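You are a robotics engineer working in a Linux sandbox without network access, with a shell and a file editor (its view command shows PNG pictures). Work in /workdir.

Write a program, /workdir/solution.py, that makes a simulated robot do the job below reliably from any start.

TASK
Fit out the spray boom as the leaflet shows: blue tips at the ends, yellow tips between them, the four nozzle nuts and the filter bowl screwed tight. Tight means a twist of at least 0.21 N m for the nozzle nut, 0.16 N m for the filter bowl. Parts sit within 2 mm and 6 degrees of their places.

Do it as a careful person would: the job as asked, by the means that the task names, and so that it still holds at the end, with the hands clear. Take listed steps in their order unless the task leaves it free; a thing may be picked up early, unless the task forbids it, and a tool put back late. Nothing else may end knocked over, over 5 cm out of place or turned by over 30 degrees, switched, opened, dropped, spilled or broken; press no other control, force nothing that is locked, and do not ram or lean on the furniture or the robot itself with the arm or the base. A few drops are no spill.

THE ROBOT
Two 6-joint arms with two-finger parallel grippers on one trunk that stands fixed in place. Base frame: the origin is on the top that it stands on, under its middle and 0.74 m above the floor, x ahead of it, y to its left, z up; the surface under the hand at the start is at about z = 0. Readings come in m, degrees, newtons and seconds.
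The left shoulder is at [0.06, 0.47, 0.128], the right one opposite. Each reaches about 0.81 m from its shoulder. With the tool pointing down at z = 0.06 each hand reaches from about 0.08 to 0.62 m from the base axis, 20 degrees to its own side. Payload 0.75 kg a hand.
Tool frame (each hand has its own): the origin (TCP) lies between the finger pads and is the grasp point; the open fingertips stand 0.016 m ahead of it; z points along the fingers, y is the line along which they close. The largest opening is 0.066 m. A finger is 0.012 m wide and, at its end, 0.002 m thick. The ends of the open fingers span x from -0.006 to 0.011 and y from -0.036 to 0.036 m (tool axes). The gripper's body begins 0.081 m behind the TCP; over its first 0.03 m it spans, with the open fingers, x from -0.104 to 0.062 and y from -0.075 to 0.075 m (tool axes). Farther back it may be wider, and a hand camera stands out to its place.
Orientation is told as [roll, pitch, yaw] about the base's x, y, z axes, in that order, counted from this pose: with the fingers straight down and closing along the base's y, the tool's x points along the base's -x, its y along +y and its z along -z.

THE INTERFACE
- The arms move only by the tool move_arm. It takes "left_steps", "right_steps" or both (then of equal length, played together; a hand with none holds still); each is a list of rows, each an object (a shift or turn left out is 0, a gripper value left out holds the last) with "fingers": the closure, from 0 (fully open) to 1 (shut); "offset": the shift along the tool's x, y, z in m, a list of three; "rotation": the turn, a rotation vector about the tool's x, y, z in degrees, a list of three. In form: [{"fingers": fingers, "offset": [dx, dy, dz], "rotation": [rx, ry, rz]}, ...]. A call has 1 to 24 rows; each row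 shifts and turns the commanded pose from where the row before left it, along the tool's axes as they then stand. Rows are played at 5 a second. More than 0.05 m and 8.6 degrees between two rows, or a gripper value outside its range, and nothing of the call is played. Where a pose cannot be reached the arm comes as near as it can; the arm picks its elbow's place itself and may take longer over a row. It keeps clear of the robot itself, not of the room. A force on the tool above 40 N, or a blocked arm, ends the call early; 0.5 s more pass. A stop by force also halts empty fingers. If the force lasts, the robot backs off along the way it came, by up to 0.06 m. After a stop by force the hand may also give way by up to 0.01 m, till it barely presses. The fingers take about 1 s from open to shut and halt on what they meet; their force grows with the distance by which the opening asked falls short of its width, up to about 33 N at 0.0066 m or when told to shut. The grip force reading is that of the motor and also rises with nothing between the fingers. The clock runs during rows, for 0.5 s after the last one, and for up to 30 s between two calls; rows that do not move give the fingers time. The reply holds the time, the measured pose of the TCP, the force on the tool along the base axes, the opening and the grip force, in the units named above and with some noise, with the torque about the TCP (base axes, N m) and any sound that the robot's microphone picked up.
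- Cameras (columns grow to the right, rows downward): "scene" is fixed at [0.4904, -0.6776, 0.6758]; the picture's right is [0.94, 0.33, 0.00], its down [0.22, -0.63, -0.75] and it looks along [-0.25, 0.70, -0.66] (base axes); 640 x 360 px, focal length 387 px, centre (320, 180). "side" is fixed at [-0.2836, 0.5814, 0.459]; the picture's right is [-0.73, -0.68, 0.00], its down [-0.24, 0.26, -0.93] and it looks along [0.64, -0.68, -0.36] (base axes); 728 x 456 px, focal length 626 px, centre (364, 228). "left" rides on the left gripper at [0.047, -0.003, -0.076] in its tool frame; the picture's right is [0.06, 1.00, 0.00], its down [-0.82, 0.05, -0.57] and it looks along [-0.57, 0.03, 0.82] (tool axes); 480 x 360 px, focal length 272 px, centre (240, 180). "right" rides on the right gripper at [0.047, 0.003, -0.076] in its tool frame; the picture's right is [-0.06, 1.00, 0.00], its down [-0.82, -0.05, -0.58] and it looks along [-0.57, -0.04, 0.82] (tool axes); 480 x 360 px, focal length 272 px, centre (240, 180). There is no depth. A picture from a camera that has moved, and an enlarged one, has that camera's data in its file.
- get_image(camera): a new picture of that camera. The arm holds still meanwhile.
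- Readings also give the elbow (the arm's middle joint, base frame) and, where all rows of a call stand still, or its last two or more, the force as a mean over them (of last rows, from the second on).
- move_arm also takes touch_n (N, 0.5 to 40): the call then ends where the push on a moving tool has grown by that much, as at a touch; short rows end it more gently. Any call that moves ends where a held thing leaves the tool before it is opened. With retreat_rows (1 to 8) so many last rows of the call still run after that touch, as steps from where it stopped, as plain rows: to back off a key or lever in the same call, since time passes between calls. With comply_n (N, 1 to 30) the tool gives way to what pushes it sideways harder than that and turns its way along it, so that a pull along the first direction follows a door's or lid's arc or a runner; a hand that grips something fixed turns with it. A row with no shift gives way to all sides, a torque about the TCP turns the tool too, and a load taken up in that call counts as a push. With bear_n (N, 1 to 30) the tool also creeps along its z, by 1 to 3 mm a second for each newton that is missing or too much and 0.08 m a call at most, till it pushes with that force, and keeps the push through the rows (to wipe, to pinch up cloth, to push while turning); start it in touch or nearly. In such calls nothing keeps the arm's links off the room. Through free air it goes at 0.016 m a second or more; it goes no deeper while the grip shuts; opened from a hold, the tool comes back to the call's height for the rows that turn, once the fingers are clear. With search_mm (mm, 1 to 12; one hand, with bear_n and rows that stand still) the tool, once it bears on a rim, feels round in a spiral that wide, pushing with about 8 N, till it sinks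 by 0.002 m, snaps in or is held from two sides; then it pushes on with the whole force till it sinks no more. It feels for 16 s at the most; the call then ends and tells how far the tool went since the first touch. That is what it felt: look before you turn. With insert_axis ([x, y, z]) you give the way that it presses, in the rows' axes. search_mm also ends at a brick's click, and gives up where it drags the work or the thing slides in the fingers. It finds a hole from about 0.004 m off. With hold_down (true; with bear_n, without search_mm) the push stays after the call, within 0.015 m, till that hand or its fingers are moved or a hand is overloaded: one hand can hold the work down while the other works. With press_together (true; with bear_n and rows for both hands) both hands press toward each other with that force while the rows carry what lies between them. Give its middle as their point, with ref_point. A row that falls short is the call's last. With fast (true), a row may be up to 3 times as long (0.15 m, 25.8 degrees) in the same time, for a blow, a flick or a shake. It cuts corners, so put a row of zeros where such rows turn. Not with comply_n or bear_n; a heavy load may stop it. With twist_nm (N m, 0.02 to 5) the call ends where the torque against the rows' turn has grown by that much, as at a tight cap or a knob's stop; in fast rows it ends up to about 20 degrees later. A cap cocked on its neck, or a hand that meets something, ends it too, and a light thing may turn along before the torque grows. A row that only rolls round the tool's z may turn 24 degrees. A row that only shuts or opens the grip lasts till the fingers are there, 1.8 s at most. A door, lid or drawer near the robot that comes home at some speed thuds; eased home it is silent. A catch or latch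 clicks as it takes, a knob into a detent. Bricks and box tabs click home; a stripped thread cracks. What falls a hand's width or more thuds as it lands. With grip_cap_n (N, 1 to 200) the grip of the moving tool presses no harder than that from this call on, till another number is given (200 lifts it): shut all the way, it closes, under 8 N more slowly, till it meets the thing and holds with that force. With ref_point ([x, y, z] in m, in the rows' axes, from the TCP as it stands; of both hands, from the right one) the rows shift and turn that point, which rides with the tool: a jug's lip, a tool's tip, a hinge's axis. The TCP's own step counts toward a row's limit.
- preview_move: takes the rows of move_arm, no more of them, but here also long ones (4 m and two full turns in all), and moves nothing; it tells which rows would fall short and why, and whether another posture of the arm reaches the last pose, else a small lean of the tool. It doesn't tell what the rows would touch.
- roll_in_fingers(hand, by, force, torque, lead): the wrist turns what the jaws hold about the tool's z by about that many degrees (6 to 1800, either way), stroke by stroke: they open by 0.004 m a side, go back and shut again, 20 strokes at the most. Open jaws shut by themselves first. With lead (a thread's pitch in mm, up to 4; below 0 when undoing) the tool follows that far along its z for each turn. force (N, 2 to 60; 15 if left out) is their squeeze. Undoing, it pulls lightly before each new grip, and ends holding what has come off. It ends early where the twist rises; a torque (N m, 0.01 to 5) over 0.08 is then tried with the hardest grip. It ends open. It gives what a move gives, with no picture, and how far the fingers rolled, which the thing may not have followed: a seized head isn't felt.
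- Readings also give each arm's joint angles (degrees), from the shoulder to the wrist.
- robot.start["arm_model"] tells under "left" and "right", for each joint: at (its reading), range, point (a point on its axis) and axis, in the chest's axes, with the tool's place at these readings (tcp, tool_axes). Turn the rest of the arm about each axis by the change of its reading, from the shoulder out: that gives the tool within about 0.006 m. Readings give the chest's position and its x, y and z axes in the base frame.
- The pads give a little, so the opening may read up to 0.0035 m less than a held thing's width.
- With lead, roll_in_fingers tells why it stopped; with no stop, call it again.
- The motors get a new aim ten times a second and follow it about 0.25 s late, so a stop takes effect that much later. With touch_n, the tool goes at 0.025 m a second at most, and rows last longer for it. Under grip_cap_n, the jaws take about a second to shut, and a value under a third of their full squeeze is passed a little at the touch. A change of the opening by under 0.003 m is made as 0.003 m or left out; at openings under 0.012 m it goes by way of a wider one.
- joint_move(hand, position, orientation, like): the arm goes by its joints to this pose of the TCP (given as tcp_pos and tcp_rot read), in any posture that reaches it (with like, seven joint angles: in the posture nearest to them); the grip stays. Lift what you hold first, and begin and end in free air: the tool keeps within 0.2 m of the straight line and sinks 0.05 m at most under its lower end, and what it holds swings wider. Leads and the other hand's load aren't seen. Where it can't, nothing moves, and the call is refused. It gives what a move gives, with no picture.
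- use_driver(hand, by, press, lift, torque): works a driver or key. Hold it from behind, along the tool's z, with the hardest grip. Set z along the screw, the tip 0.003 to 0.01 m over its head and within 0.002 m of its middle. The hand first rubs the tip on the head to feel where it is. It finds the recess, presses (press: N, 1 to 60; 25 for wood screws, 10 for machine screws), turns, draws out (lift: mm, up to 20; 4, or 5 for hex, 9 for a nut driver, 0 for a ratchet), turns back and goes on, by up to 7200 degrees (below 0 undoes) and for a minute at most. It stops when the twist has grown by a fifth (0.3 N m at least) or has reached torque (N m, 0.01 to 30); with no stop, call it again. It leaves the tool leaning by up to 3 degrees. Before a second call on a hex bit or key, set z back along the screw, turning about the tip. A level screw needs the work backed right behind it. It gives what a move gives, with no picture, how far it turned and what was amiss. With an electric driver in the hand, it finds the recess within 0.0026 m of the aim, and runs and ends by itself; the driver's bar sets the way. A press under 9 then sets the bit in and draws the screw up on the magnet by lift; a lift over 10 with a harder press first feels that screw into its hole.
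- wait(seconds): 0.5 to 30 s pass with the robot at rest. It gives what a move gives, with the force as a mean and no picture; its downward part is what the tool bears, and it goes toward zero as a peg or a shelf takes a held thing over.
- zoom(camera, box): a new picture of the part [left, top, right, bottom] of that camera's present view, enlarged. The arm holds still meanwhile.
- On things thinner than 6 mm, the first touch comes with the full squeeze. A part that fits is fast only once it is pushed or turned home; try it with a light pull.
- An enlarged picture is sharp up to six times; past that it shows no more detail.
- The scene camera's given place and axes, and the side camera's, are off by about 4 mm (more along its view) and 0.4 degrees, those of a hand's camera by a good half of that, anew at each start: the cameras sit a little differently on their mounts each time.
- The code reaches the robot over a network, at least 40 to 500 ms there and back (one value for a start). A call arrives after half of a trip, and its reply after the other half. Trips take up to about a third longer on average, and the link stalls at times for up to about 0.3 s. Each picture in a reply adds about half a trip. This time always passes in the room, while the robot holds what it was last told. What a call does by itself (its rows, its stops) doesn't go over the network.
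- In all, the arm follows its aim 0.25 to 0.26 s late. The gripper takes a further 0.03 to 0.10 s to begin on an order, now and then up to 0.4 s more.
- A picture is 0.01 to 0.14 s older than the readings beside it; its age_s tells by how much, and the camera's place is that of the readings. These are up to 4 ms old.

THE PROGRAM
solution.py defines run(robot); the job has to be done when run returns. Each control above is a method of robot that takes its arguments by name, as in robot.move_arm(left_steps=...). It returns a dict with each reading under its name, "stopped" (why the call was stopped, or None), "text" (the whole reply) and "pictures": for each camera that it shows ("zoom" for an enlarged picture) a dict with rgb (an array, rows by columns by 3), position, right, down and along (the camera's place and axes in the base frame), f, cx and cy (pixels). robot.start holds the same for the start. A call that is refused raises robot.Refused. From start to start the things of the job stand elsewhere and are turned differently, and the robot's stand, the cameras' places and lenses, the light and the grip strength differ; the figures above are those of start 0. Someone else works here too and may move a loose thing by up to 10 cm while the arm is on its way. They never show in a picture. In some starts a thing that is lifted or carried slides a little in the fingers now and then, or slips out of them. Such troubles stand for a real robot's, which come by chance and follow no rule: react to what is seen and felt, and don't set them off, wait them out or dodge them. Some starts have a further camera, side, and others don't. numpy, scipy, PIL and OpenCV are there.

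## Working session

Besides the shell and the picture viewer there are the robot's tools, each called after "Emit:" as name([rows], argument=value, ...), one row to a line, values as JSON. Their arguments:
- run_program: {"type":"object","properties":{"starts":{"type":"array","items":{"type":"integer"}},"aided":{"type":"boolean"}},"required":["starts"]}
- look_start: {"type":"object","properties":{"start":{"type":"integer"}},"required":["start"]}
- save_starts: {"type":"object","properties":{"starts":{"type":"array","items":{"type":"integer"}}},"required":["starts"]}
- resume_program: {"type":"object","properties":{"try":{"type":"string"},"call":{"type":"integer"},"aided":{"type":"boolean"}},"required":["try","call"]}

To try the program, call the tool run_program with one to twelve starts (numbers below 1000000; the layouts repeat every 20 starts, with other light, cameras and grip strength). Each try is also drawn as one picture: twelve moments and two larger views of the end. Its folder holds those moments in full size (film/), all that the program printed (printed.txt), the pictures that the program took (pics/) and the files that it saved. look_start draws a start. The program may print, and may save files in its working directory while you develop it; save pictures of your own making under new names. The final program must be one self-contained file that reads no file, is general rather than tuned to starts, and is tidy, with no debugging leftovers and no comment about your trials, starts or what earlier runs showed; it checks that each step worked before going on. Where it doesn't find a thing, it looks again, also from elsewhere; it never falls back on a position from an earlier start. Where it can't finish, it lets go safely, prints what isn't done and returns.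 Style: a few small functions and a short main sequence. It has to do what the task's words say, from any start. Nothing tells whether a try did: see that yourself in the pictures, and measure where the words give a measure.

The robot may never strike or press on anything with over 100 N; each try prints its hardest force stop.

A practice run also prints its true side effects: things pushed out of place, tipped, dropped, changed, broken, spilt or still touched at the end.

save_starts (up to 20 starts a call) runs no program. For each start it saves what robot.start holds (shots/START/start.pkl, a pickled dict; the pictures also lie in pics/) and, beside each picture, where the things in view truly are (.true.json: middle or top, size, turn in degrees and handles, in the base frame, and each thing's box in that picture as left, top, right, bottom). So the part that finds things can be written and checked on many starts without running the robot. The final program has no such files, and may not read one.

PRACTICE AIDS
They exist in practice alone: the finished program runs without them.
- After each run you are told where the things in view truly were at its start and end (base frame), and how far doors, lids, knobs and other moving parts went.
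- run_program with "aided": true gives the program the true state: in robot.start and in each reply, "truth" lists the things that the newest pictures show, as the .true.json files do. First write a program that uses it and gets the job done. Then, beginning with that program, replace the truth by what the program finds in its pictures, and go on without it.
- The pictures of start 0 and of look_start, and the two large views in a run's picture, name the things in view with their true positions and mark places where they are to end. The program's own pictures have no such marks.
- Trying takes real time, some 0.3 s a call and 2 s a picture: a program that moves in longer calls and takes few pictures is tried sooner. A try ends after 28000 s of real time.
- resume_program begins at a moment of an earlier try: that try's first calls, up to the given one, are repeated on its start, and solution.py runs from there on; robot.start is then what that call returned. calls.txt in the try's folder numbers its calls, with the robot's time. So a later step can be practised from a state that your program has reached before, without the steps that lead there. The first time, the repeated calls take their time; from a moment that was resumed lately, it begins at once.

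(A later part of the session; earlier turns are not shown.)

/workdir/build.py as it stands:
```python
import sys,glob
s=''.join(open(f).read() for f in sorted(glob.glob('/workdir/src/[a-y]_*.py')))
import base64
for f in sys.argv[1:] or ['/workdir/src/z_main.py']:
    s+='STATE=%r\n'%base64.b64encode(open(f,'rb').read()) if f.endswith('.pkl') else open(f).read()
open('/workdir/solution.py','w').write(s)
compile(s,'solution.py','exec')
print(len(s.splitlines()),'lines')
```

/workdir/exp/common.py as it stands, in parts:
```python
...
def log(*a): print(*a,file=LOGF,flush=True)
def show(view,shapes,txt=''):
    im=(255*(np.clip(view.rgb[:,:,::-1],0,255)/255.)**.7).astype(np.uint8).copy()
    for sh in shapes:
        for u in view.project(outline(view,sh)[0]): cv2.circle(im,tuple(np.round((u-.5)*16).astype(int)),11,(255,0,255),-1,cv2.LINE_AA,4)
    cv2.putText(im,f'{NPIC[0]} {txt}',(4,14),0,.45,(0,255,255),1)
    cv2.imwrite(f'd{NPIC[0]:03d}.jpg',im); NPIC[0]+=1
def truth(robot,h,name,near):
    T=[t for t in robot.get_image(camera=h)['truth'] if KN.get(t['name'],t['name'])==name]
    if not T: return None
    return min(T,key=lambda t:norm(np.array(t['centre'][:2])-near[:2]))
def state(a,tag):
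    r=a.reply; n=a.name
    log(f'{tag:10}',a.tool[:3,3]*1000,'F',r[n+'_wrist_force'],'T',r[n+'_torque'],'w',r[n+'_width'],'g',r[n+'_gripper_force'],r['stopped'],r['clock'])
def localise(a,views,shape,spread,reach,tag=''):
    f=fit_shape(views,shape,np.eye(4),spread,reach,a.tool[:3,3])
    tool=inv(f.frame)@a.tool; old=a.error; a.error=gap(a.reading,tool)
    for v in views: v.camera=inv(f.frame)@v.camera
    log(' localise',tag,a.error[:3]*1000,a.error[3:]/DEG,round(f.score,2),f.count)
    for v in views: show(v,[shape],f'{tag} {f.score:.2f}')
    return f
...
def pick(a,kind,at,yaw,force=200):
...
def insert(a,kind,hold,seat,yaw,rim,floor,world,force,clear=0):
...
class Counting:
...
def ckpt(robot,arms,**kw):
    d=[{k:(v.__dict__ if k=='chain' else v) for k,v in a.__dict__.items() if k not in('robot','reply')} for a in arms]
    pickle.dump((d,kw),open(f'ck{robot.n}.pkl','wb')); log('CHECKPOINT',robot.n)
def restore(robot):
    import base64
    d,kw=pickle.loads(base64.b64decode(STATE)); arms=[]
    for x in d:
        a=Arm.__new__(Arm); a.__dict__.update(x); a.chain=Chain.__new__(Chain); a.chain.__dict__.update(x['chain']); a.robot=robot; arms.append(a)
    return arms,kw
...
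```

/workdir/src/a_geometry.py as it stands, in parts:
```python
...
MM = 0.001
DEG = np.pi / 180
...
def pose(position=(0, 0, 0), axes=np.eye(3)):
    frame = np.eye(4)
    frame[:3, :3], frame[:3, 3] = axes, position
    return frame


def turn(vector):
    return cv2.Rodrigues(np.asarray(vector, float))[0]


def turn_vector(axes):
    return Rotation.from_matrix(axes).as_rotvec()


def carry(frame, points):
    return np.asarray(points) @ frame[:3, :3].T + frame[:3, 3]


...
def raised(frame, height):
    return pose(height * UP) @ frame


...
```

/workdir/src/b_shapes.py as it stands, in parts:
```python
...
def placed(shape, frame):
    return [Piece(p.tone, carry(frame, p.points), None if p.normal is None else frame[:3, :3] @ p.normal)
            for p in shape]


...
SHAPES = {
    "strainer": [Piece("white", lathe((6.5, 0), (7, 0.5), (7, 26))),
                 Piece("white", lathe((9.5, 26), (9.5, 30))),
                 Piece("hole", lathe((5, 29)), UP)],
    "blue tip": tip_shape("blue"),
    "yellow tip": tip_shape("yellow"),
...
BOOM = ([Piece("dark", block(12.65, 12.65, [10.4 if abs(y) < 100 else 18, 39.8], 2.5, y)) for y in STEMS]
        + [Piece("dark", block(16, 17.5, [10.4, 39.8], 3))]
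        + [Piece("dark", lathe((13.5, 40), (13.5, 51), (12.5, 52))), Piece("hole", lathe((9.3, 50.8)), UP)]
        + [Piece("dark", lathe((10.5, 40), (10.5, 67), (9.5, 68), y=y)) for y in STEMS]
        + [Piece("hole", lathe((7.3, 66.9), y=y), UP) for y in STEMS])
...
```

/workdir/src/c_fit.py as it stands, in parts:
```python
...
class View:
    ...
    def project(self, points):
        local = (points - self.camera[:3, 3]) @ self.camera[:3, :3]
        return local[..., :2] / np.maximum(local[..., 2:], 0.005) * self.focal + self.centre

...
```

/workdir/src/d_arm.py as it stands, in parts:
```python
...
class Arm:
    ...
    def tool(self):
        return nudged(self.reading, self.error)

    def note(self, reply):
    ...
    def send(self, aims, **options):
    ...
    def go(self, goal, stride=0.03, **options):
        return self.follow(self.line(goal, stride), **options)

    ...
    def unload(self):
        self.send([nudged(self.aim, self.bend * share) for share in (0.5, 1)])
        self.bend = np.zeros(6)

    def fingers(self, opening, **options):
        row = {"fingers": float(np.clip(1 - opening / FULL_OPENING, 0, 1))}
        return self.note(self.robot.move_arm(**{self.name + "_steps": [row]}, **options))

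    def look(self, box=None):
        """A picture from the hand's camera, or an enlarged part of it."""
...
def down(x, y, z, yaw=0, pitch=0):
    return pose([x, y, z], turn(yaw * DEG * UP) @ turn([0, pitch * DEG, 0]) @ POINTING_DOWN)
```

```bash
cd /workdir && cat > exp/e6.py <<'EOF'
def run(robot):
    robot=Counting(robot); robot.n=215
    (L,a),kw=restore(robot); a.note(robot.start); B=kw['B']; seat=carry(B,[0,-.06,.058])
    at=lambda y,z:carry(B,[0,y*MM,z*MM])
    world=placed(BOOM,B)+placed(SHAPES['yellow tip'][1:],pose(at(-60,69)))+placed(SHAPES['filter'],pose(at(0,44)))
    world=placed(BOOM,B)+placed(SHAPES['filter'],pose(at(0,44)))+placed(SHAPES['nut'],pose(at(-60,65)))
    log('model',a.chain.points,a.chain.axes,a.chain.tool)
    log('tcp off axis',np.cross(a.chain.tool[:3,3]-a.chain.points[5],a.chain.axes[5])*1000)
    def roll(deg,n,lead=0,**o):
        step=pose([0,0,lead*deg/360/n],turn([0,0,deg*DEG/n])); aims=[a.aim@np.linalg.matrix_power(step,i+1) for i in range(n)]
        r=a.send(aims,**o); log(f'roll {deg:4} j',a.angles/DEG,'lag',round((turn_vector(a.reading[:3,:3].T@a.aim[:3,:3])[2])/DEG,1),(a.tool[:3,3]-seat)*1000,'F',r['right_wrist_force'],'T',r['right_torque'],r['right_width'],r['stopped'])
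    a.unload(); state(a,'unl'); a.fingers(.066); state(a,'open')
    a.go(raised(a.tool,.03),.008); state(a,'up')
    for d in (0,-48,-48,-48,-48,-48,48,48,48,48,48,48):
        if d: roll(d,2)
        v=a.look(); localise(a,[v],world,[.005]*3+[.02]*3,.008,'w');localise(a,[v],world,[.005]*3+[.02]*3,.003,'w'); log('   tool',(a.tool[:3,3]-seat)*1000,'z axis',a.tool[:2,2]/DEG)
EOF
python3 build.py exp/common.py runs/020_start7/ck215.pkl exp/e6.py
```

```text
577 lines
```

Emit:
resume_program(try="020_start7", call=215, aided=true)

```text
start 7: the program ran to its end; ended at 208 s after 26 calls; force stops 0; side effects: none; picture: runs/022_start7/film.png
truly, at the start (base frame, m): tip strainer middle [0.32, -0.128, 0.015], turned -46.0 degrees; blue spray tip middle [0.318, -0.367, 0.016], turned -79.0 degrees; tip strainer middle [0.287, -0.176, 0.015], turned 55.0 degrees; yellow spray tip middle [0.299, -0.273, 0.016], turned -79.0 degrees; tip strainer middle [0.148, 0.203, 0.015], turned -116.0 degrees; yellow spray tip middle [0.352, -0.312, 0.016], turned -77.0 degrees; tip strainer middle [0.307, 0.257, 0.015], turned 50.0 degrees; blue spray tip middle [0.342, -0.265, 0.016], turned -81.0 degrees; line filter middle [0.234, -0.062, 0.021], turned -111.0 degrees; nozzle nut middle [0.44, 0.13, 0.01], turned 53.0 degrees; nozzle nut middle [0.335, 0.143, 0.01], turned -166.0 degrees; nozzle nut middle [0.349, 0.088, 0.01], turned -75.0 degrees; nozzle nut middle [0.32, -0.021, 0.01], turned -107.0 degrees; filter bowl middle [0.264, -0.118, 0.025], turned -59.0 degrees; strainer board middle [0.26, 0.09, 0.007], turned -90.0 degrees; leaflet middle [0.514, -0.222, 0.133], turned -88.0 degrees
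truly, at the end (base frame, m): tip strainer middle [0.32, -0.128, 0.015], turned -46.0 degrees; blue spray tip middle [0.318, -0.367, 0.016], turned -79.0 degrees; yellow spray tip middle [0.156, -0.16, 0.078], turned -78.0 degrees; tip strainer middle [0.148, 0.203, 0.015], turned -116.0 degrees; yellow spray tip middle [0.352, -0.312, 0.016], turned -77.0 degrees; tip strainer middle [0.307, 0.257, 0.015], turned 50.0 degrees; blue spray tip middle [0.342, -0.265, 0.016], turned -81.0 degrees; line filter middle [0.155, -0.099, 0.065], turned -110.0 degrees; nozzle nut middle [0.44, 0.13, 0.01], turned 53.0 degrees; nozzle nut middle [0.335, 0.143, 0.01], turned -166.0 degrees; nozzle nut middle [0.349, 0.088, 0.01], turned -75.0 degrees; nozzle nut middle [0.155, -0.16, 0.075], turned -106.0 degrees; filter bowl middle [0.279, -0.043, 0.025], turned -58.0 degrees; spray boom middle [0.17, -0.1, 0.039], turned -90.0 degrees; red spray tip middle [0.309, -0.32, 0.016], turned -78.0 degrees; tip board middle [0.33, -0.316, 0.005], turned -79.0 degrees
```

```bash
cd /workdir && grep -v localise runs/022_start7/log.txt | cut -c1-250; grep localise runs/022_start7/log.txt | awk 'NR%2==0'
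```

```text
model [[ 0.06 -0.47  0.08]
 [ 0.06 -0.47  0.13]
 [ 0.12 -0.39  0.42]
 [ 0.25 -0.24  0.43]
 [ 0.31 -0.16  0.43]
 [ 0.31 -0.16  0.33]] [[ 0.    0.    1.  ]
 [-0.77  0.64  0.  ]
 [-0.77  0.64  0.  ]
 [ 0.63  0.77  0.05]
 [-0.77  0.64  0.  ]
 [-0.01 -0.01 -1.  ]] [[-1.   -0.   -0.01  0.31]
 [-0.    1.   -0.01 -0.16]
 [ 0.01 -0.01 -1.    0.23]
 [ 0.    0.    0.    1.  ]]
tcp off axis [ 0.03  0.06 -0.  ]
unl        [ 157.36 -159.99   84.64] F [-0.2, -3.5, 9.4] T [-0.26, 0.01, 0.05] w 0.0278 g 25.9 None 191.8
open       [ 157.16 -159.49   83.94] F [0.8, -0.5, 4.3] T [-0.31, 0.03, 0.05] w 0.0656 g 0.0 None 193.1
up         [ 157.26 -157.99  118.24] F [0.5, 1.5, -8.2] T [0.3, -0.09, -0.03] w 0.0656 g 0.1 None 194.9
   tool [ 0.32  1.71 60.16] z axis [-0.31  0.49]
roll  -48 j [ 72.9  -2.7 114.2   1.4  67.5  27.8] lag -0.2 [ 1.66  1.98 62.16] F [0.6, 0.3, -4.5] T [0.09, 0.09, -0.05] 0.0656 None
   tool [ 2.01  3.05 60.46] z axis [-0.36  0.38]
roll  -48 j [ 72.9  -2.7 114.2   1.3  67.5 -20.4] lag -0.0 [ 2.11  2.98 60.51] F [0.9, 5.0, -0.9] T [-0.31, 0.05, 0.02] 0.0656 None
   tool [ 0.7   2.87 61.36] z axis [0.27 0.99]
roll  -48 j [ 72.9  -2.7 114.2   1.4  67.5 -68.3] lag -0.2 [ 1.16  2.15 61.7 ] F [1.5, 4.9, -2.2] T [-0.13, -0.09, 0.02] 0.0656 None
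   tool [-0.33  3.34 60.46] z axis [0.01 0.64]
roll  -48 j [  72.9   -2.8  114.2    1.4   67.3 -116.5] lag 0.0 [ 1.17  2.96 60.68] F [0.8, 4.6, -0.3] T [-0.21, -0.03, 0.05] 0.0656 None
   tool [-0.41  1.9  61.42] z axis [0.06 1.38]
roll  -48 j [  72.9   -2.8  114.2    1.5   67.1 -164.3] lag -0.2 [ 1.35  2.39 61.36] F [1.1, 5.0, -1.5] T [0.0, 0.07, -0.01] 0.0656 None
   tool [ 0.3   2.64 63.7 ] z axis [0.34 0.95]
roll   48 j [  72.9   -2.8  114.2    1.4   67.4 -116.8] lag 0.3 [ 1.64  2.43 63.73] F [2.1, 3.6, -3.0] T [0.13, -0.11, -0.01] 0.0656 None
   tool [-0.31  1.44 61.76] z axis [0.04 1.13]
roll   48 j [ 72.9  -2.8 114.2   1.2  67.4 -68.7] lag 0.2 [ 1.98  0.9  61.77] F [1.1, 3.9, -1.6] T [-0.06, 0.1, -0.02] 0.0656 None
   tool [ 0.55  3.15 61.  ] z axis [0.16 0.66]
roll   48 j [ 72.9  -2.8 114.2   1.5  67.5 -21.3] lag 0.7 [ 0.75  2.78 61.17] F [0.7, 2.2, -3.8] T [0.22, -0.12, 0.01] 0.0656 None
   tool [ 0.3   3.19 61.7 ] z axis [0.31 1.04]
roll   48 j [ 72.9  -2.8 114.2   1.4  67.5  27. ] lag 0.5 [ 1.01  2.57 61.9 ] F [1.9, 5.2, -0.7] T [-0.29, 0.17, 0.0] 0.0656 None
   tool [ 2.24  3.43 61.45] z axis [-0.32  0.68]
roll   48 j [ 72.9  -2.9 114.2   1.4  67.4  75.1] lag 0.3 [ 2.13  3.01 61.65] F [1.5, 3.1, -0.1] T [-0.21, 0.22, -0.04] 0.0656 None
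   tool [ 1.91  2.46 63.31] z axis [0.15 0.74]
roll   48 j [ 72.9  -2.9 114.2   1.4  67.4 123.2] lag 0.2 [ 1.52  2.89 63.41] F [2.4, 3.7, -0.6] T [-0.15, 0.16, -0.05] 0.0656 None
   tool [ 1.52  2.12 63.83] z axis [0.12 0.64]
 localise w [ 6.56 -2.62 -0.64] [-0.94 -0.91  3.06] 0.62 214
 localise w [ 6.91 -2.02 -2.49] [-0.97 -0.67  2.9 ] 0.56 149
 localise w [ 6.16 -2.95 -1.5 ] [-0.38 -1.42  3.07] 0.54 216
 localise w [ 5.97 -2.74 -2.62] [-0.64 -1.24  3.43] 0.6 133
 localise w [ 6.05 -3.71 -1.94] [ 0.06 -1.15  2.59] 0.63 217
 localise w [ 6.44 -2.77  0.33] [-0.5  -1.28  3.01] 0.62 155
 localise w [ 6.08 -4.   -1.83] [-0.07 -1.14  2.74] 0.62 211
 localise w [ 5.95 -2.42 -2.53] [-0.6  -1.18  3.44] 0.64 143
 localise w [ 5.81 -2.53 -1.9 ] [-0.48 -1.6   3.19] 0.51 205
 localise w [ 6.83 -2.29 -2.25] [-0.89 -0.7   2.98] 0.56 151
 localise w [ 6.32 -2.41 -0.59] [-0.9  -0.99  3.11] 0.61 221
 localise w [ 6.68 -2.35 -0.19] [-0.87 -0.91  3.19] 0.65 125
```

```bash
cd /workdir && cat > exp/e7.py <<'EOF'
def run(robot):
    robot=Counting(robot); robot.n=215
    (L,a),kw=restore(robot); a.note(robot.start); B=kw['B']; seat=carry(B,[0,-.06,.058])
    def roll(deg,n,lead=0,**o):
        step=pose([0,0,lead*deg/360/n],turn([0,0,deg*DEG/n])); aims=[a.aim@np.linalg.matrix_power(step,i+1) for i in range(n)]
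        r=a.send(aims,**o); log(f'roll {deg:4} j',round(a.angles[5]/DEG,1),'lag',round((turn_vector(a.reading[:3,:3].T@a.aim[:3,:3])[2])/DEG,1),(a.tool[:3,3]-seat)*1000,'F',r['right_wrist_force'],'T',r['right_torque'],r['right_width'],r['right_gripper_force'],r['stopped'],[l for l in r['text'].splitlines() if 'sound' in l.lower()])
        return r['stopped']
    a.unload(); state(a,'unl')
    for i in range(12):
        if roll(-8,1): break
        if i%3==2: log(truth(robot,a.name,'nut',seat))
    show(a.look(),[])
    for i in range(22):
        if roll(8,1,.002): break
        if i%3==2: log(truth(robot,a.name,'nut',seat))
    show(a.look(),[])
EOF
python3 build.py exp/common.py runs/020_start7/ck215.pkl exp/e7.py
```

```text
577 lines
```

Emit:
resume_program(try="020_start7", call=215, aided=true)

```text
start 7: the program ran to its end; ended at 218 s after 45 calls; force stops 1, the hardest at 47 N; side effects: nb cap3 is still touched; picture: runs/023_start7/film.png
truly, at the start (base frame, m): tip strainer middle [0.32, -0.128, 0.015], turned -46.0 degrees; blue spray tip middle [0.318, -0.367, 0.016], turned -79.0 degrees; tip strainer middle [0.287, -0.176, 0.015], turned 55.0 degrees; yellow spray tip middle [0.299, -0.273, 0.016], turned -79.0 degrees; tip strainer middle [0.148, 0.203, 0.015], turned -116.0 degrees; yellow spray tip middle [0.352, -0.312, 0.016], turned -77.0 degrees; tip strainer middle [0.307, 0.257, 0.015], turned 50.0 degrees; blue spray tip middle [0.342, -0.265, 0.016], turned -81.0 degrees; line filter middle [0.234, -0.062, 0.021], turned -111.0 degrees; nozzle nut middle [0.44, 0.13, 0.01], turned 53.0 degrees; nozzle nut middle [0.335, 0.143, 0.01], turned -166.0 degrees; nozzle nut middle [0.349, 0.088, 0.01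], turned -75.0 degrees; nozzle nut middle [0.32, -0.021, 0.01], turned -107.0 degrees; filter bowl middle [0.264, -0.118, 0.025], turned -59.0 degrees; strainer board middle [0.26, 0.09, 0.007], turned -90.0 degrees; leaflet middle [0.514, -0.222, 0.133], turned -88.0 degrees
truly, at the end (base frame, m): tip strainer middle [0.32, -0.128, 0.015], turned -46.0 degrees; blue spray tip middle [0.318, -0.367, 0.016], turned -79.0 degrees; yellow spray tip middle [0.166, -0.16, 0.08], turned -78.0 degrees; tip strainer middle [0.148, 0.203, 0.015], turned -116.0 degrees; yellow spray tip middle [0.352, -0.312, 0.016], turned -77.0 degrees; tip strainer middle [0.307, 0.257, 0.015], turned 50.0 degrees; blue spray tip middle [0.342, -0.265, 0.016], turned -81.0 degrees; line filter middle [0.163, -0.099, 0.067], turned -109.0 degrees; nozzle nut middle [0.44, 0.13, 0.01], turned 53.0 degrees; nozzle nut middle [0.335, 0.143, 0.01], turned -166.0 degrees; nozzle nut middle [0.349, 0.088, 0.01], turned -75.0 degrees; nozzle nut middle [0.165, -0.16, 0.077], turned -104.0 degrees; filter bowl middle [0.279, -0.043, 0.025], turned -58.0 degrees; spray boom middle [0.174, -0.1, 0.039], turned -90.0 degrees; red spray tip middle [0.309, -0.32, 0.016], turned -78.0 degrees; tip board middle [0.33, -0.316, 0.005], turned -79.0 degrees
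```

```bash
cd /workdir && cat runs/023_start7/log.txt | sed "s/'name': 'nozzle nut', //; s/'size': \[[^]]*\], //" | cut -c1-200
```

```text
unl        [ 157.36 -159.99   84.64] F [-0.2, -3.5, 9.4] T [-0.26, 0.01, 0.05] w 0.0278 g 25.9 None 191.8
roll   -8 j 70.0 lag -2.9 [ 0.06  0.01 26.64] F [-3.1, -5.4, 11.2] T [0.04, -0.25, -0.36] 0.0278 26.4 None []
roll   -8 j 61.1 lag -2.0 [-1.24 -0.99 26.84] F [-1.2, -3.3, 13.3] T [0.07, -0.1, -0.34] 0.0273 26.1 None []
roll   -8 j 53.4 lag -2.4 [-2.24 -1.79 26.64] F [-2.6, -6.5, 11.9] T [0.1, -0.11, -0.39] 0.0273 25.8 None []
{'centre': [0.157, -0.16, 0.075], 'yaw': -103.0, 'tilt': 1, 'foot_top_z': [0.065, 0.086]}
roll   -8 j 45.9 lag -2.7 [-3.04 -3.39 26.54] F [-4.3, -8.1, 16.5] T [0.14, -0.05, -0.48] 0.0265 25.8 None []
roll   -8 j 38.2 lag -3.0 [-3.24 -5.19 26.74] F [-5.6, -14.7, 15.4] T [0.09, -0.05, -0.47] 0.0254 26.0 None []
roll   -8 j 30.2 lag -2.8 [-3.44 -7.59 26.54] F [-4.4, -15.7, 20.2] T [0.16, -0.08, -0.45] 0.024 25.4 None []
{'centre': [0.158, -0.16, 0.075], 'yaw': -103.0, 'tilt': 3, 'foot_top_z': [0.065, 0.086]}
roll   -8 j 21.4 lag -2.3 [ -2.94 -10.09  26.64] F [-7.5, -24.5, 22.3] T [0.11, -0.15, -0.41] 0.0224 25.7 None []
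roll   -8 j 14.4 lag -3.4 [ -2.34 -12.29  26.74] F [-7.2, -25.1, 24.2] T [0.11, -0.18, -0.5] 0.0205 25.7 None []
roll   -8 j 5.4 lag -2.6 [ -0.74 -14.79  26.64] F [-5.3, -26.4, 25.5] T [0.06, -0.09, -0.38] 0.0175 26.1 None []
{'centre': [0.158, -0.16, 0.076], 'yaw': -103.0, 'tilt': 3, 'foot_top_z': [0.065, 0.087]}
roll   -8 j 4.4 lag -9.7 [ -0.64 -19.49  26.74] F [-0.2, -3.6, 9.0] T [-0.14, 0.13, -0.01] 0.0 19.4 stopped in row 1 (right hand): the force on the tool passed its limit at 47 N (the readings are from
roll    8 j 12.0 lag -9.2 [ -1.74 -19.39  26.74] F [-0.1, -4.0, 8.5] T [-0.31, 0.01, 0.08] 0.0 19.3 None []
roll    8 j 19.8 lag -8.8 [ -2.94 -18.49  26.84] F [-2.6, -6.0, 7.4] T [-0.28, 0.11, 0.1] 0.0 19.5 None []
roll    8 j 27.7 lag -8.5 [ -4.84 -17.69  27.14] F [-4.5, -7.6, 6.6] T [-0.3, 0.02, 0.11] 0.0 19.3 None []
{'centre': [0.16, -0.16, 0.076], 'yaw': -121.0, 'tilt': 5, 'foot_top_z': [0.064, 0.088]}
roll    8 j 35.8 lag -8.5 [ -5.74 -16.99  26.94] F [-4.1, -6.0, 6.4] T [-0.22, 0.02, 0.08] 0.0 19.1 None []
roll    8 j 43.8 lag -8.4 [ -5.54 -15.99  27.44] F [-3.7, -4.4, 3.7] T [0.02, -0.13, 0.1] 0.0 19.1 None []
roll    8 j 51.7 lag -8.4 [ -6.64 -15.69  27.54] F [-4.9, -6.1, 3.1] T [-0.09, -0.02, 0.04] 0.0 19.6 None []
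{'centre': [0.163, -0.16, 0.076], 'yaw': -127.0, 'tilt': 8, 'foot_top_z': [0.064, 0.089]}
roll    8 j 59.6 lag -8.3 [ -7.54 -15.09  27.64] F [-5.4, -4.6, 3.3] T [-0.3, -0.02, 0.11] 0.0 19.2 None []
roll    8 j 67.4 lag -8.0 [ -8.44 -14.39  27.74] F [-6.1, -7.0, 2.4] T [-0.38, -0.04, 0.17] 0.0 19.6 None []
roll    8 j 75.9 lag -8.1 [ -9.54 -13.49  27.74] F [-4.3, -1.1, 4.1] T [-0.16, 0.2, -0.01] 0.0 19.3 None []
{'centre': [0.164, -0.16, 0.076], 'yaw': -126.0, 'tilt': 9, 'foot_top_z': [0.063, 0.089]}
roll    8 j 83.9 lag -8.1 [ -9.84 -13.39  27.84] F [-6.5, -3.4, 2.0] T [0.13, -0.02, 0.03] 0.0 19.1 None []
roll    8 j 91.8 lag -8.2 [ -9.34 -13.49  27.84] F [-5.1, -3.7, 2.0] T [-0.11, 0.02, 0.03] 0.0 19.4 None []
roll    8 j 100.3 lag -8.8 [ -7.44 -13.79  27.54] F [-3.0, -2.5, 3.1] T [-0.22, 0.18, 0.01] 0.0 19.3 None []
{'centre': [0.164, -0.16, 0.076], 'yaw': -114.0, 'tilt': 9, 'foot_top_z': [0.064, 0.089]}
roll    8 j 108.0 lag -8.7 [ -5.44 -14.29  27.54] F [-3.5, -0.5, 3.5] T [-0.34, 0.02, 0.06] 0.0 18.7 None []
roll    8 j 116.2 lag -8.8 [ -5.34 -14.09  27.54] F [-3.0, 3.2, 3.5] T [-0.34, 0.01, 0.07] 0.0 19.4 None []
roll    8 j 124.0 lag -8.7 [ -5.24 -13.99  27.54] F [-1.3, 1.5, 4.8] T [-0.31, 0.03, 0.05] 0.0 19.1 None []
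{'centre': [0.164, -0.16, 0.076], 'yaw': -110.0, 'tilt': 9, 'foot_top_z': [0.064, 0.089]}
roll    8 j 131.6 lag -8.4 [ -5.34 -13.89  27.54] F [-3.3, -3.1, 0.7] T [0.0, -0.1, 0.08] 0.0 18.6 None []
roll    8 j 140.0 lag -8.6 [ -6.24 -13.69  27.74] F [-1.0, 2.7, 2.9] T [-0.28, -0.03, 0.1] 0.0 19.0 None []
roll    8 j 147.6 lag -8.2 [ -7.34 -13.19  27.74] F [-3.1, 2.1, 5.1] T [-0.34, -0.04, 0.15] 0.0 19.2 None []
{'centre': [0.164, -0.16, 0.076], 'yaw': -109.0, 'tilt': 9, 'foot_top_z': [0.064, 0.089]}
roll    8 j 155.8 lag -8.1 [ -8.54 -12.59  27.54] F [-4.1, 0.5, 2.8] T [-0.21, 0.1, 0.08] 0.0 19.2 None []
roll    8 j 163.9 lag -7.9 [ -9.84 -12.29  27.54] F [-4.8, 0.7, -0.3] T [0.14, -0.04, 0.1] 0.0 18.8 None []
roll    8 j 171.7 lag -7.6 [-10.44 -11.79  27.74] F [-5.6, -1.1, 3.4] T [-0.03, -0.14, 0.18] 0.0 19.5 None []
{'centre': [0.165, -0.16, 0.076], 'yaw': -105.0, 'tilt': 9, 'foot_top_z': [0.064, 0.089]}
roll    8 j 174.6 lag -2.8 [-10.84 -11.49  27.84] F [-7.1, -1.4, 2.3] T [0.28, -0.26, 0.15] 0.0 19.3 None []
```

```bash
cd /workdir && cat > exp/e7.py <<'EOF'
def run(robot):
    robot=Counting(robot); robot.n=215
    (L,a),kw=restore(robot); a.note(robot.start); B=kw['B']; seat=carry(B,[0,-.06,.058])
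    def roll(deg,n,lead=0,**o):
        step=pose([0,0,lead*deg/360/n],turn([0,0,deg*DEG/n])); aims=[a.aim@np.linalg.matrix_power(step,i+1) for i in range(n)]
        r=a.send(aims,**o); log(f'roll {deg:4} j',round(a.angles[5]/DEG,1),'lag',round((turn_vector(a.reading[:3,:3].T@a.aim[:3,:3])[2])/DEG,1),(a.tool[:3,3]-seat)*1000,'F',r['right_wrist_force'],'T',r['right_torque'],r['right_width'],r['right_gripper_force'],r['stopped'],[l for l in r['text'].splitlines() if 'sound' in l.lower()])
        return r['stopped']
    a.unload(); state(a,'unl')
    for k in range(10):
        for i in range(4 if k==0 else 8):
            if roll(22,1,.002): return
            if a.twist>.3: log(truth(robot,a.name,'nut',seat)); ckpt(robot,[L,a],B=B); return
        log(truth(robot,a.name,'nut',seat))
        a.fingers(.039); roll(-176,8); a.fingers(0); state(a,'regrip')
        if k==5: ckpt(robot,[L,a],B=B)
EOF
python3 build.py exp/common.py runs/020_start7/ck215.pkl exp/e7.py
```

```text
576 lines
```

Emit:
resume_program(try="020_start7", call=215, aided=true)

```text
start 7: the program ran to its end; ended at 257 s after 76 calls; force stops 0; side effects: nb cap3 is still touched; picture: runs/024_start7/film.png
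truly, at the start (base frame, m): tip strainer middle [0.32, -0.128, 0.015], turned -46.0 degrees; blue spray tip middle [0.318, -0.367, 0.016], turned -79.0 degrees; tip strainer middle [0.287, -0.176, 0.015], turned 55.0 degrees; yellow spray tip middle [0.299, -0.273, 0.016], turned -79.0 degrees; tip strainer middle [0.148, 0.203, 0.015], turned -116.0 degrees; yellow spray tip middle [0.352, -0.312, 0.016], turned -77.0 degrees; tip strainer middle [0.307, 0.257, 0.015], turned 50.0 degrees; blue spray tip middle [0.342, -0.265, 0.016], turned -81.0 degrees; line filter middle [0.234, -0.062, 0.021], turned -111.0 degrees; nozzle nut middle [0.44, 0.13, 0.01], turned 53.0 degrees; nozzle nut middle [0.335, 0.143, 0.01], turned -166.0 degrees; nozzle nut middle [0.349, 0.088, 0.01], turned -75.0 degrees; nozzle nut middle [0.32, -0.021, 0.01], turned -107.0 degrees; filter bowl middle [0.264, -0.118, 0.025], turned -59.0 degrees; strainer board middle [0.26, 0.09, 0.007], turned -90.0 degrees; leaflet middle [0.514, -0.222, 0.133], turned -88.0 degrees
truly, at the end (base frame, m): tip strainer middle [0.32, -0.128, 0.015], turned -46.0 degrees; blue spray tip middle [0.318, -0.367, 0.016], turned -79.0 degrees; yellow spray tip middle [0.155, -0.159, 0.079], turned -78.0 degrees; tip strainer middle [0.148, 0.203, 0.015], turned -116.0 degrees; yellow spray tip middle [0.352, -0.312, 0.016], turned -77.0 degrees; tip strainer middle [0.307, 0.257, 0.015], turned 50.0 degrees; blue spray tip middle [0.342, -0.265, 0.016], turned -81.0 degrees; line filter middle [0.155, -0.099, 0.065], turned -110.0 degrees; nozzle nut middle [0.44, 0.13, 0.01], turned 53.0 degrees; nozzle nut middle [0.335, 0.143, 0.01], turned -166.0 degrees; nozzle nut middle [0.349, 0.088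, 0.01], turned -75.0 degrees; nozzle nut middle [0.155, -0.16, 0.069], turned -114.0 degrees; filter bowl middle [0.279, -0.043, 0.025], turned -58.0 degrees; spray boom middle [0.17, -0.1, 0.039], turned -90.0 degrees; red spray tip middle [0.309, -0.32, 0.016], turned -78.0 degrees; tip board middle [0.33, -0.316, 0.005], turned -79.0 degrees
```

```bash
cd /workdir && cat runs/024_start7/log.txt | sed "s/'name': 'nozzle nut', //; s/'size': \[[^]]*\], //; s/None \[\]//" | cut -c1-150
```

```text
unl        [ 157.36 -159.99   84.64] F [-0.2, -3.5, 9.4] T [-0.26, 0.01, 0.05] w 0.0278 g 25.9 None 191.8
roll   22 j 96.6 lag 0.6 [ 0.56  0.41 26.54] F [0.6, 3.1, 11.9] T [-0.46, 0.0, 0.12] 0.0278 26.4 
roll   22 j 118.7 lag 0.5 [ 0.56  0.91 26.44] F [0.2, 0.5, 5.3] T [-0.15, 0.19, 0.0] 0.0278 26.2 
roll   22 j 140.8 lag 0.5 [ 0.76  1.11 26.24] F [0.6, -1.0, 5.2] T [-0.11, 0.17, -0.01] 0.0278 26.0 
roll   22 j 162.7 lag 0.5 [ 0.96  1.01 26.14] F [0.4, -1.4, 3.9] T [-0.1, 0.11, 0.01] 0.0278 25.9 
{'centre': [0.155, -0.16, 0.074], 'yaw': 167.0, 'tilt': 0, 'foot_top_z': [0.064, 0.084]}
roll -176 j -12.7 lag -0.2 [ 0.26  0.51 23.54] F [-0.6, 0.6, 0.4] T [0.14, 0.04, -0.01] 0.0386 0.0 
regrip     [ 157.46 -159.59   81.54] F [-0.4, -2.0, -0.2] T [0.16, -0.09, 0.03] w 0.0278 g 25.8 None 199.1
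roll   22 j 8.4 lag 0.7 [ 0.46  0.41 23.54] F [1.8, 2.7, 1.7] T [-0.11, 0.02, 0.04] 0.0278 26.2 
roll   22 j 30.8 lag 0.4 [ 0.46  0.31 23.44] F [2.7, 5.4, 2.6] T [-0.08, 0.16, 0.08] 0.0278 26.3 
roll   22 j 52.4 lag 0.7 [ 0.26  0.41 23.44] F [0.4, 2.4, 1.6] T [-0.07, 0.14, 0.07] 0.0278 26.4 
roll   22 j 74.3 lag 0.7 [ 0.16  0.21 23.34] F [-1.1, -4.6, 0.3] T [0.61, 0.04, 0.0] 0.0278 26.1 
roll   22 j 96.5 lag 0.6 [ 0.56 -0.19 23.04] F [1.7, 1.7, 4.6] T [-0.07, 0.2, 0.04] 0.0278 26.1 
roll   22 j 118.8 lag 0.3 [ 0.76 -0.39 22.94] F [1.0, 0.1, 2.7] T [0.13, 0.1, -0.02] 0.0278 26.1 
roll   22 j 140.7 lag 0.4 [ 0.76 -0.59 22.74] F [1.9, 2.8, 3.2] T [-0.2, 0.09, 0.02] 0.0278 26.8 
roll   22 j 162.8 lag 0.3 [ 0.56 -0.69 22.54] F [1.0, 0.5, 1.8] T [-0.2, 0.17, 0.04] 0.0278 26.3 
{'centre': [0.154, -0.16, 0.074], 'yaw': -10.0, 'tilt': 0, 'foot_top_z': [0.063, 0.084]}
roll -176 j -12.4 lag -0.3 [ 0.46 -0.09 22.34] F [-0.2, -1.1, 0.0] T [0.15, 0.03, -0.06] 0.0386 0.0 
regrip     [ 157.56 -160.19   80.34] F [-0.3, -1.7, -0.9] T [0.16, -0.13, -0.01] w 0.0278 g 25.9 None 209.5
roll   22 j 8.6 lag 0.6 [ 0.26 -0.09 22.34] F [0.2, 1.2, 0.3] T [-0.09, 0.04, 0.06] 0.0278 26.7 
roll   22 j 30.3 lag 0.8 [ 0.06 -0.09 22.24] F [0.1, -0.7, 2.0] T [-0.19, 0.01, 0.1] 0.0278 25.6 
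roll   22 j 53.0 lag 0.2 [-0.24 -0.29 22.24] F [-1.1, -2.4, 3.7] T [0.14, 0.24, -0.02] 0.0278 26.2 
roll   22 j 74.6 lag 0.6 [-0.14 -0.19 22.14] F [1.1, 1.1, 5.4] T [-0.04, 0.25, -0.01] 0.0278 26.1 
roll   22 j 96.5 lag 0.6 [ 0.06 -0.19 22.14] F [-0.2, 0.8, 1.8] T [-0.05, 0.07, 0.03] 0.0278 25.4 
roll   22 j 118.6 lag 0.6 [ 0.26 -0.19 22.04] F [2.0, 1.9, 0.3] T [-0.04, -0.07, 0.07] 0.0278 26.2 
roll   22 j 140.6 lag 0.5 [ 0.56 -0.09 21.94] F [1.4, 2.9, 0.4] T [-0.21, 0.12, 0.01] 0.0278 26.4 
roll   22 j 162.9 lag 0.3 [ 0.56 -0.19 21.74] F [0.9, 2.5, 0.8] T [-0.15, 0.11, 0.01] 0.0278 26.1 
{'centre': [0.154, -0.16, 0.073], 'yaw': 174.0, 'tilt': 0, 'foot_top_z': [0.063, 0.083]}
roll -176 j -12.5 lag -0.2 [ 0.06 -0.29 21.64] F [-1.3, -3.5, 0.2] T [0.1, -0.01, -0.03] 0.0386 0.0 
regrip     [ 157.26 -160.29   79.64] F [-0.5, -1.9, -1.2] T [0.14, -0.09, 0.0] w 0.0278 g 26.1 None 219.9
roll   22 j 8.5 lag 0.8 [ 0.16 -0.29 21.54] F [0.3, 0.7, 1.3] T [-0.19, 0.1, 0.05] 0.0278 26.7 
roll   22 j 30.4 lag 0.7 [-0.14 -0.09 21.84] F [-0.1, 0.0, 3.5] T [-0.24, 0.06, 0.09] 0.0278 26.1 
roll   22 j 52.5 lag 0.7 [-0.14 -0.09 21.74] F [0.9, -0.6, 3.4] T [-0.05, 0.06, 0.15] 0.0278 26.5 
roll   22 j 74.4 lag 0.7 [-0.14 -0.09 21.64] F [-0.5, -4.5, 1.0] T [0.26, 0.09, 0.01] 0.0278 25.7 
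roll   22 j 96.7 lag 0.5 [ 0.26 -0.19 21.54] F [0.5, -1.4, 4.0] T [-0.1, 0.18, -0.01] 0.0278 26.1 
roll   22 j 118.5 lag 0.6 [ 0.36 -0.19 21.44] F [1.3, 2.2, 1.1] T [-0.13, 0.09, 0.0] 0.0278 26.0 
roll   22 j 140.6 lag 0.6 [ 0.46 -0.09 20.94] F [0.1, 1.1, 0.7] T [-0.02, -0.11, 0.12] 0.0278 25.6 
roll   22 j 162.8 lag 0.4 [ 0.36 -0.09 20.84] F [-0.1, -2.9, -0.3] T [0.43, -0.01, -0.01] 0.0278 25.8 
{'centre': [0.154, -0.16, 0.072], 'yaw': -3.0, 'tilt': 0, 'foot_top_z': [0.062, 0.082]}
roll -176 j -12.6 lag -0.2 [ 0.16 -0.09 20.74] F [0.5, -1.6, -0.2] T [0.18, -0.03, -0.02] 0.0389 0.0 
regrip     [ 157.26 -160.19   78.74] F [-0.2, -2.0, -0.3] T [0.12, -0.04, 0.02] w 0.0281 g 25.4 None 230.4
roll   22 j 8.4 lag 0.7 [ 0.16 -0.09 20.74] F [-0.2, -0.6, 0.2] T [-0.08, -0.05, 0.05] 0.0281 26.7 
roll   22 j 30.8 lag 0.4 [-0.04 -0.29 20.64] F [-1.4, -5.7, -0.5] T [0.49, -0.03, -0.03] 0.0278 26.4 
roll   22 j 52.8 lag 0.3 [-0.34 -0.29 20.64] F [1.6, 3.7, 2.2] T [-0.32, 0.19, 0.0] 0.0278 26.1 
roll   22 j 74.5 lag 0.6 [-0.44 -0.29 20.64] F [-0.5, -3.5, -0.1] T [0.17, 0.13, -0.02] 0.0278 26.1 
roll   22 j 96.4 lag 0.7 [-0.24 -0.29 20.64] F [-0.2, -2.0, 0.0] T [0.33, 0.03, -0.01] 0.0281 26.6 
roll   22 j 118.8 lag 0.4 [ 0.16 -0.09 20.54] F [1.1, 2.0, 1.2] T [-0.13, 0.03, 0.07] 0.0281 25.9 
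roll   22 j 140.5 lag 0.7 [ 0.06  0.11 20.44] F [0.7, 2.6, 2.2] T [-0.16, 0.09, 0.05] 0.0281 26.2 
roll   22 j 162.4 lag 0.8 [ 0.06  0.21 20.24] F [0.7, 0.7, -0.9] T [0.04, -0.13, 0.09] 0.0281 25.7 
{'centre': [0.154, -0.16, 0.071], 'yaw': -178.0, 'tilt': 0, 'foot_top_z': [0.061, 0.081]}
roll -176 j -12.2 lag -0.5 [-0.04 -0.39 20.24] F [-0.9, -4.5, -0.3] T [0.27, 0.0, -0.07] 0.0389 0.3 
regrip     [ 157.16 -160.39   78.24] F [-0.3, -2.0, -0.7] T [0.17, -0.12, 0.03] w 0.0278 g 25.8 None 241.1
roll   22 j 8.7 lag 0.5 [-0.04 -0.29 20.24] F [0.7, 1.9, 1.7] T [-0.21, 0.11, 0.05] 0.0278 25.5 
roll   22 j 30.4 lag 0.7 [-0.24 -0.19 20.14] F [-1.0, -0.8, 1.9] T [-0.19, 0.02, 0.09] 0.0278 25.4 
roll   22 j 52.7 lag 0.5 [-0.24 -0.29 20.04] F [-1.6, -3.3, 1.4] T [0.27, 0.0, 0.07] 0.0278 26.2 
roll   22 j 74.7 lag 0.6 [-0.34 -0.19 20.14] F [-1.4, -4.8, 0.0] T [0.22, 0.14, 0.02] 0.0278 25.3 
roll   22 j 96.5 lag 0.7 [-0.14  0.01 20.04] F [-0.6, -0.5, 3.8] T [-0.1, 0.13, 0.05] 0.0278 25.9 
roll   22 j 118.5 lag 0.6 [ 0.26  0.01 19.74] F [-0.4, -3.3, -0.9] T [0.21, 0.05, -0.03] 0.0278 25.7 
roll   22 j 140.8 lag 0.4 [ 0.36  0.11 19.44] F [-1.4, -4.5, 1.1] T [0.18, 0.05, -0.01] 0.0278 25.8 
roll   22 j 162.4 lag 0.7 [ 0.56  0.11 19.24] F [0.3, -2.9, 1.9] T [-0.28, 0.01, 0.07] 0.0278 26.5 
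{'centre': [0.154, -0.16, 0.07], 'yaw': 7.0, 'tilt': 0, 'foot_top_z': [0.06, 0.08]}
roll -176 j -12.6 lag -0.3 [ 0.36 -0.29 19.14] F [-0.6, -3.1, -0.8] T [0.26, 0.02, -0.07] 0.0389 0.1 
regrip     [ 157.46 -160.39   77.14] F [-1.5, -2.2, 1.6] T [0.17, -0.07, 0.07] w 0.0278 g 25.8 None 251.9
CHECKPOINT 284
roll   22 j 8.7 lag 0.5 [ 0.36 -0.29 19.14] F [1.3, 2.1, 1.7] T [-0.21, 0.12, 0.05] 0.0278 25.9 
roll   22 j 30.4 lag 0.7 [ 0.16 -0.29 19.04] F [-0.2, -0.2, 1.0] T [-0.03, -0.05, 0.08] 0.0278 25.8 
roll   22 j 52.6 lag 0.6 [-0.04 -0.19 18.94] F [-1.4, -7.4, 0.2] T [0.29, -0.01, 0.05] 0.0278 25.7 
roll   22 j 74.5 lag 0.6 [-0.04 -0.09 18.94] F [-0.4, 0.0, 1.8] T [0.05, 0.12, 0.05] 0.0278 26.4 
roll   22 j 96.1 lag 1.1 [ 0.06  0.01 19.04] F [0.8, 0.1, 1.7] T [0.01, 0.11, 0.1] 0.0278 26.6 
roll   22 j 116.5 lag 2.8 [-0.44  1.01 18.64] F [0.8, 0.5, 1.9] T [-0.27, 0.19, 0.41] 0.0278 26.0 
{'centre': [0.155, -0.16, 0.069], 'yaw': -114.0, 'tilt': 0, 'foot_top_z': [0.059, 0.079]}
CHECKPOINT 291
```

```bash
cd /workdir && cat > exp/e8.py <<'EOF'
def run(robot):
    robot=Counting(robot); robot.n=291
    (L,a),kw=restore(robot); a.note(robot.start); B=kw['B']; seat=carry(B,[0,0,.044])
    at=lambda y,z:carry(B,[0,y*MM,z*MM])
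    world=placed(BOOM,B)+placed(SHAPES['nut'],pose(at(-60,59)))+placed(SHAPES['filter'],pose(at(0,44)))
    def roll(deg,n,lead=0,**o):
        step=pose([0,0,lead*deg/360/n],turn([0,0,deg*DEG/n])); aims=[a.aim@np.linalg.matrix_power(step,i+1) for i in range(n)]
        r=a.send(aims,**o); log(f'roll {deg:4} j',round(a.angles[5]/DEG,1),'lag',round((turn_vector(a.reading[:3,:3].T@a.aim[:3,:3])[2])/DEG,1),(a.tool[:3,3]-seat)*1000,'F',r['right_wrist_force'],'T',r['right_torque'],r['right_width'],r['right_gripper_force'],r['stopped'],[l for l in r['text'].splitlines() if 'sound' in l.lower()])
        return r['stopped']
    roll(-2.5,1); a.fingers(.045); a.go(raised(a.tool,.06),.01); log(truth(robot,a.name,'nut',at(-60,59)))
    a.fingers(.066)
    a.go(down(.2,-.043,.14)); v=a.look(); show(v,[placed(SHAPES['bowl'],pose([.279,-.043,0]))])
    a.go(down(.21,-.043,.1,0,-20)); v=a.look(); P=pose([.279,-.043,0]); show(v,[placed(SHAPES['bowl'],P)])
    c=v.project(np.array([.279,-.043,.025])); z=a.look([int(c[0]-60),int(c[1]-45),int(c[0]+60),int(c[1]+45)]); show(z,[]); pickle.dump((z.rgb,z.camera,z.focal,z.centre),open('bowl.pkl','wb'))
    hold=pick(a,'bowl',np.array([.279,-.043,0]),0)
    hold=insert(a,'bowl',hold,at(0,44),0,.054,.040,world,5,.086)
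    log(truth(robot,a.name,'bowl',seat))
    ckpt(robot,[L,a],hold=hold,B=B)
    a.unload(); state(a,'unl')
    for k in range(10):
        for i in range(4 if k==0 else 11):
            if roll(16,1,.002): return
            if a.twist>.28: log(truth(robot,a.name,'bowl',seat)); ckpt(robot,[L,a],B=B); return
        log(truth(robot,a.name,'bowl',seat))
        a.fingers(.045); roll(-176,8); a.fingers(0); state(a,'regrip')
EOF
python3 build.py exp/common.py runs/024_start7/ck291.pkl exp/e8.py; tail -2 runs/024_start7/calls.txt
```

```text
586 lines
290 256.8 s move_arm
291 256.8 s get_image
```

Emit:
resume_program(try="024_start7", call=291, aided=true)

```text
start 7: the program ran to its end; ended at 394 s after 154 calls; force stops 0; side effects: nb bowl is still touched; picture: runs/025_start7/film.png
truly, at the start (base frame, m): tip strainer middle [0.32, -0.128, 0.015], turned -46.0 degrees; blue spray tip middle [0.318, -0.367, 0.016], turned -79.0 degrees; tip strainer middle [0.287, -0.176, 0.015], turned 55.0 degrees; yellow spray tip middle [0.299, -0.273, 0.016], turned -79.0 degrees; tip strainer middle [0.148, 0.203, 0.015], turned -116.0 degrees; yellow spray tip middle [0.352, -0.312, 0.016], turned -77.0 degrees; tip strainer middle [0.307, 0.257, 0.015], turned 50.0 degrees; blue spray tip middle [0.342, -0.265, 0.016], turned -81.0 degrees; line filter middle [0.234, -0.062, 0.021], turned -111.0 degrees; nozzle nut middle [0.44, 0.13, 0.01], turned 53.0 degrees; nozzle nut middle [0.335, 0.143, 0.01], turned -166.0 degrees; nozzle nut middle [0.349, 0.088, 0.01], turned -75.0 degrees; nozzle nut middle [0.32, -0.021, 0.01], turned -107.0 degrees; filter bowl middle [0.264, -0.118, 0.025], turned -59.0 degrees; strainer board middle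 [0.26, 0.09, 0.007], turned -90.0 degrees; leaflet middle [0.514, -0.222, 0.133], turned -88.0 degrees
truly, at the end (base frame, m): tip strainer middle [0.32, -0.128, 0.015], turned -46.0 degrees; blue spray tip middle [0.318, -0.367, 0.016], turned -79.0 degrees; yellow spray tip middle [0.156, -0.16, 0.079], turned -77.0 degrees; tip strainer middle [0.148, 0.203, 0.015], turned -116.0 degrees; yellow spray tip middle [0.352, -0.312, 0.016], turned -77.0 degrees; tip strainer middle [0.307, 0.257, 0.015], turned 50.0 degrees; blue spray tip middle [0.342, -0.265, 0.016], turned -81.0 degrees; line filter middle [0.156, -0.099, 0.066], turned -110.0 degrees; nozzle nut middle [0.44, 0.13, 0.01], turned 53.0 degrees; nozzle nut middle [0.335, 0.143, 0.01], turned -166.0 degrees; nozzle nut middle [0.349, 0.088, 0.01], turned -75.0 degrees; nozzle nut middle [0.156, -0.16, 0.069], turned -114.0 degrees; filter bowl middle [0.156, -0.1, 0.065], turned -116.0 degrees; spray boom middle [0.17, -0.1, 0.039], turned -90.0 degrees; strainer board middle [0.26, 0.09, 0.007], turned -90.0 degrees; red spray tip middle [0.309, -0.32, 0.016], turned -78.0 degrees
```

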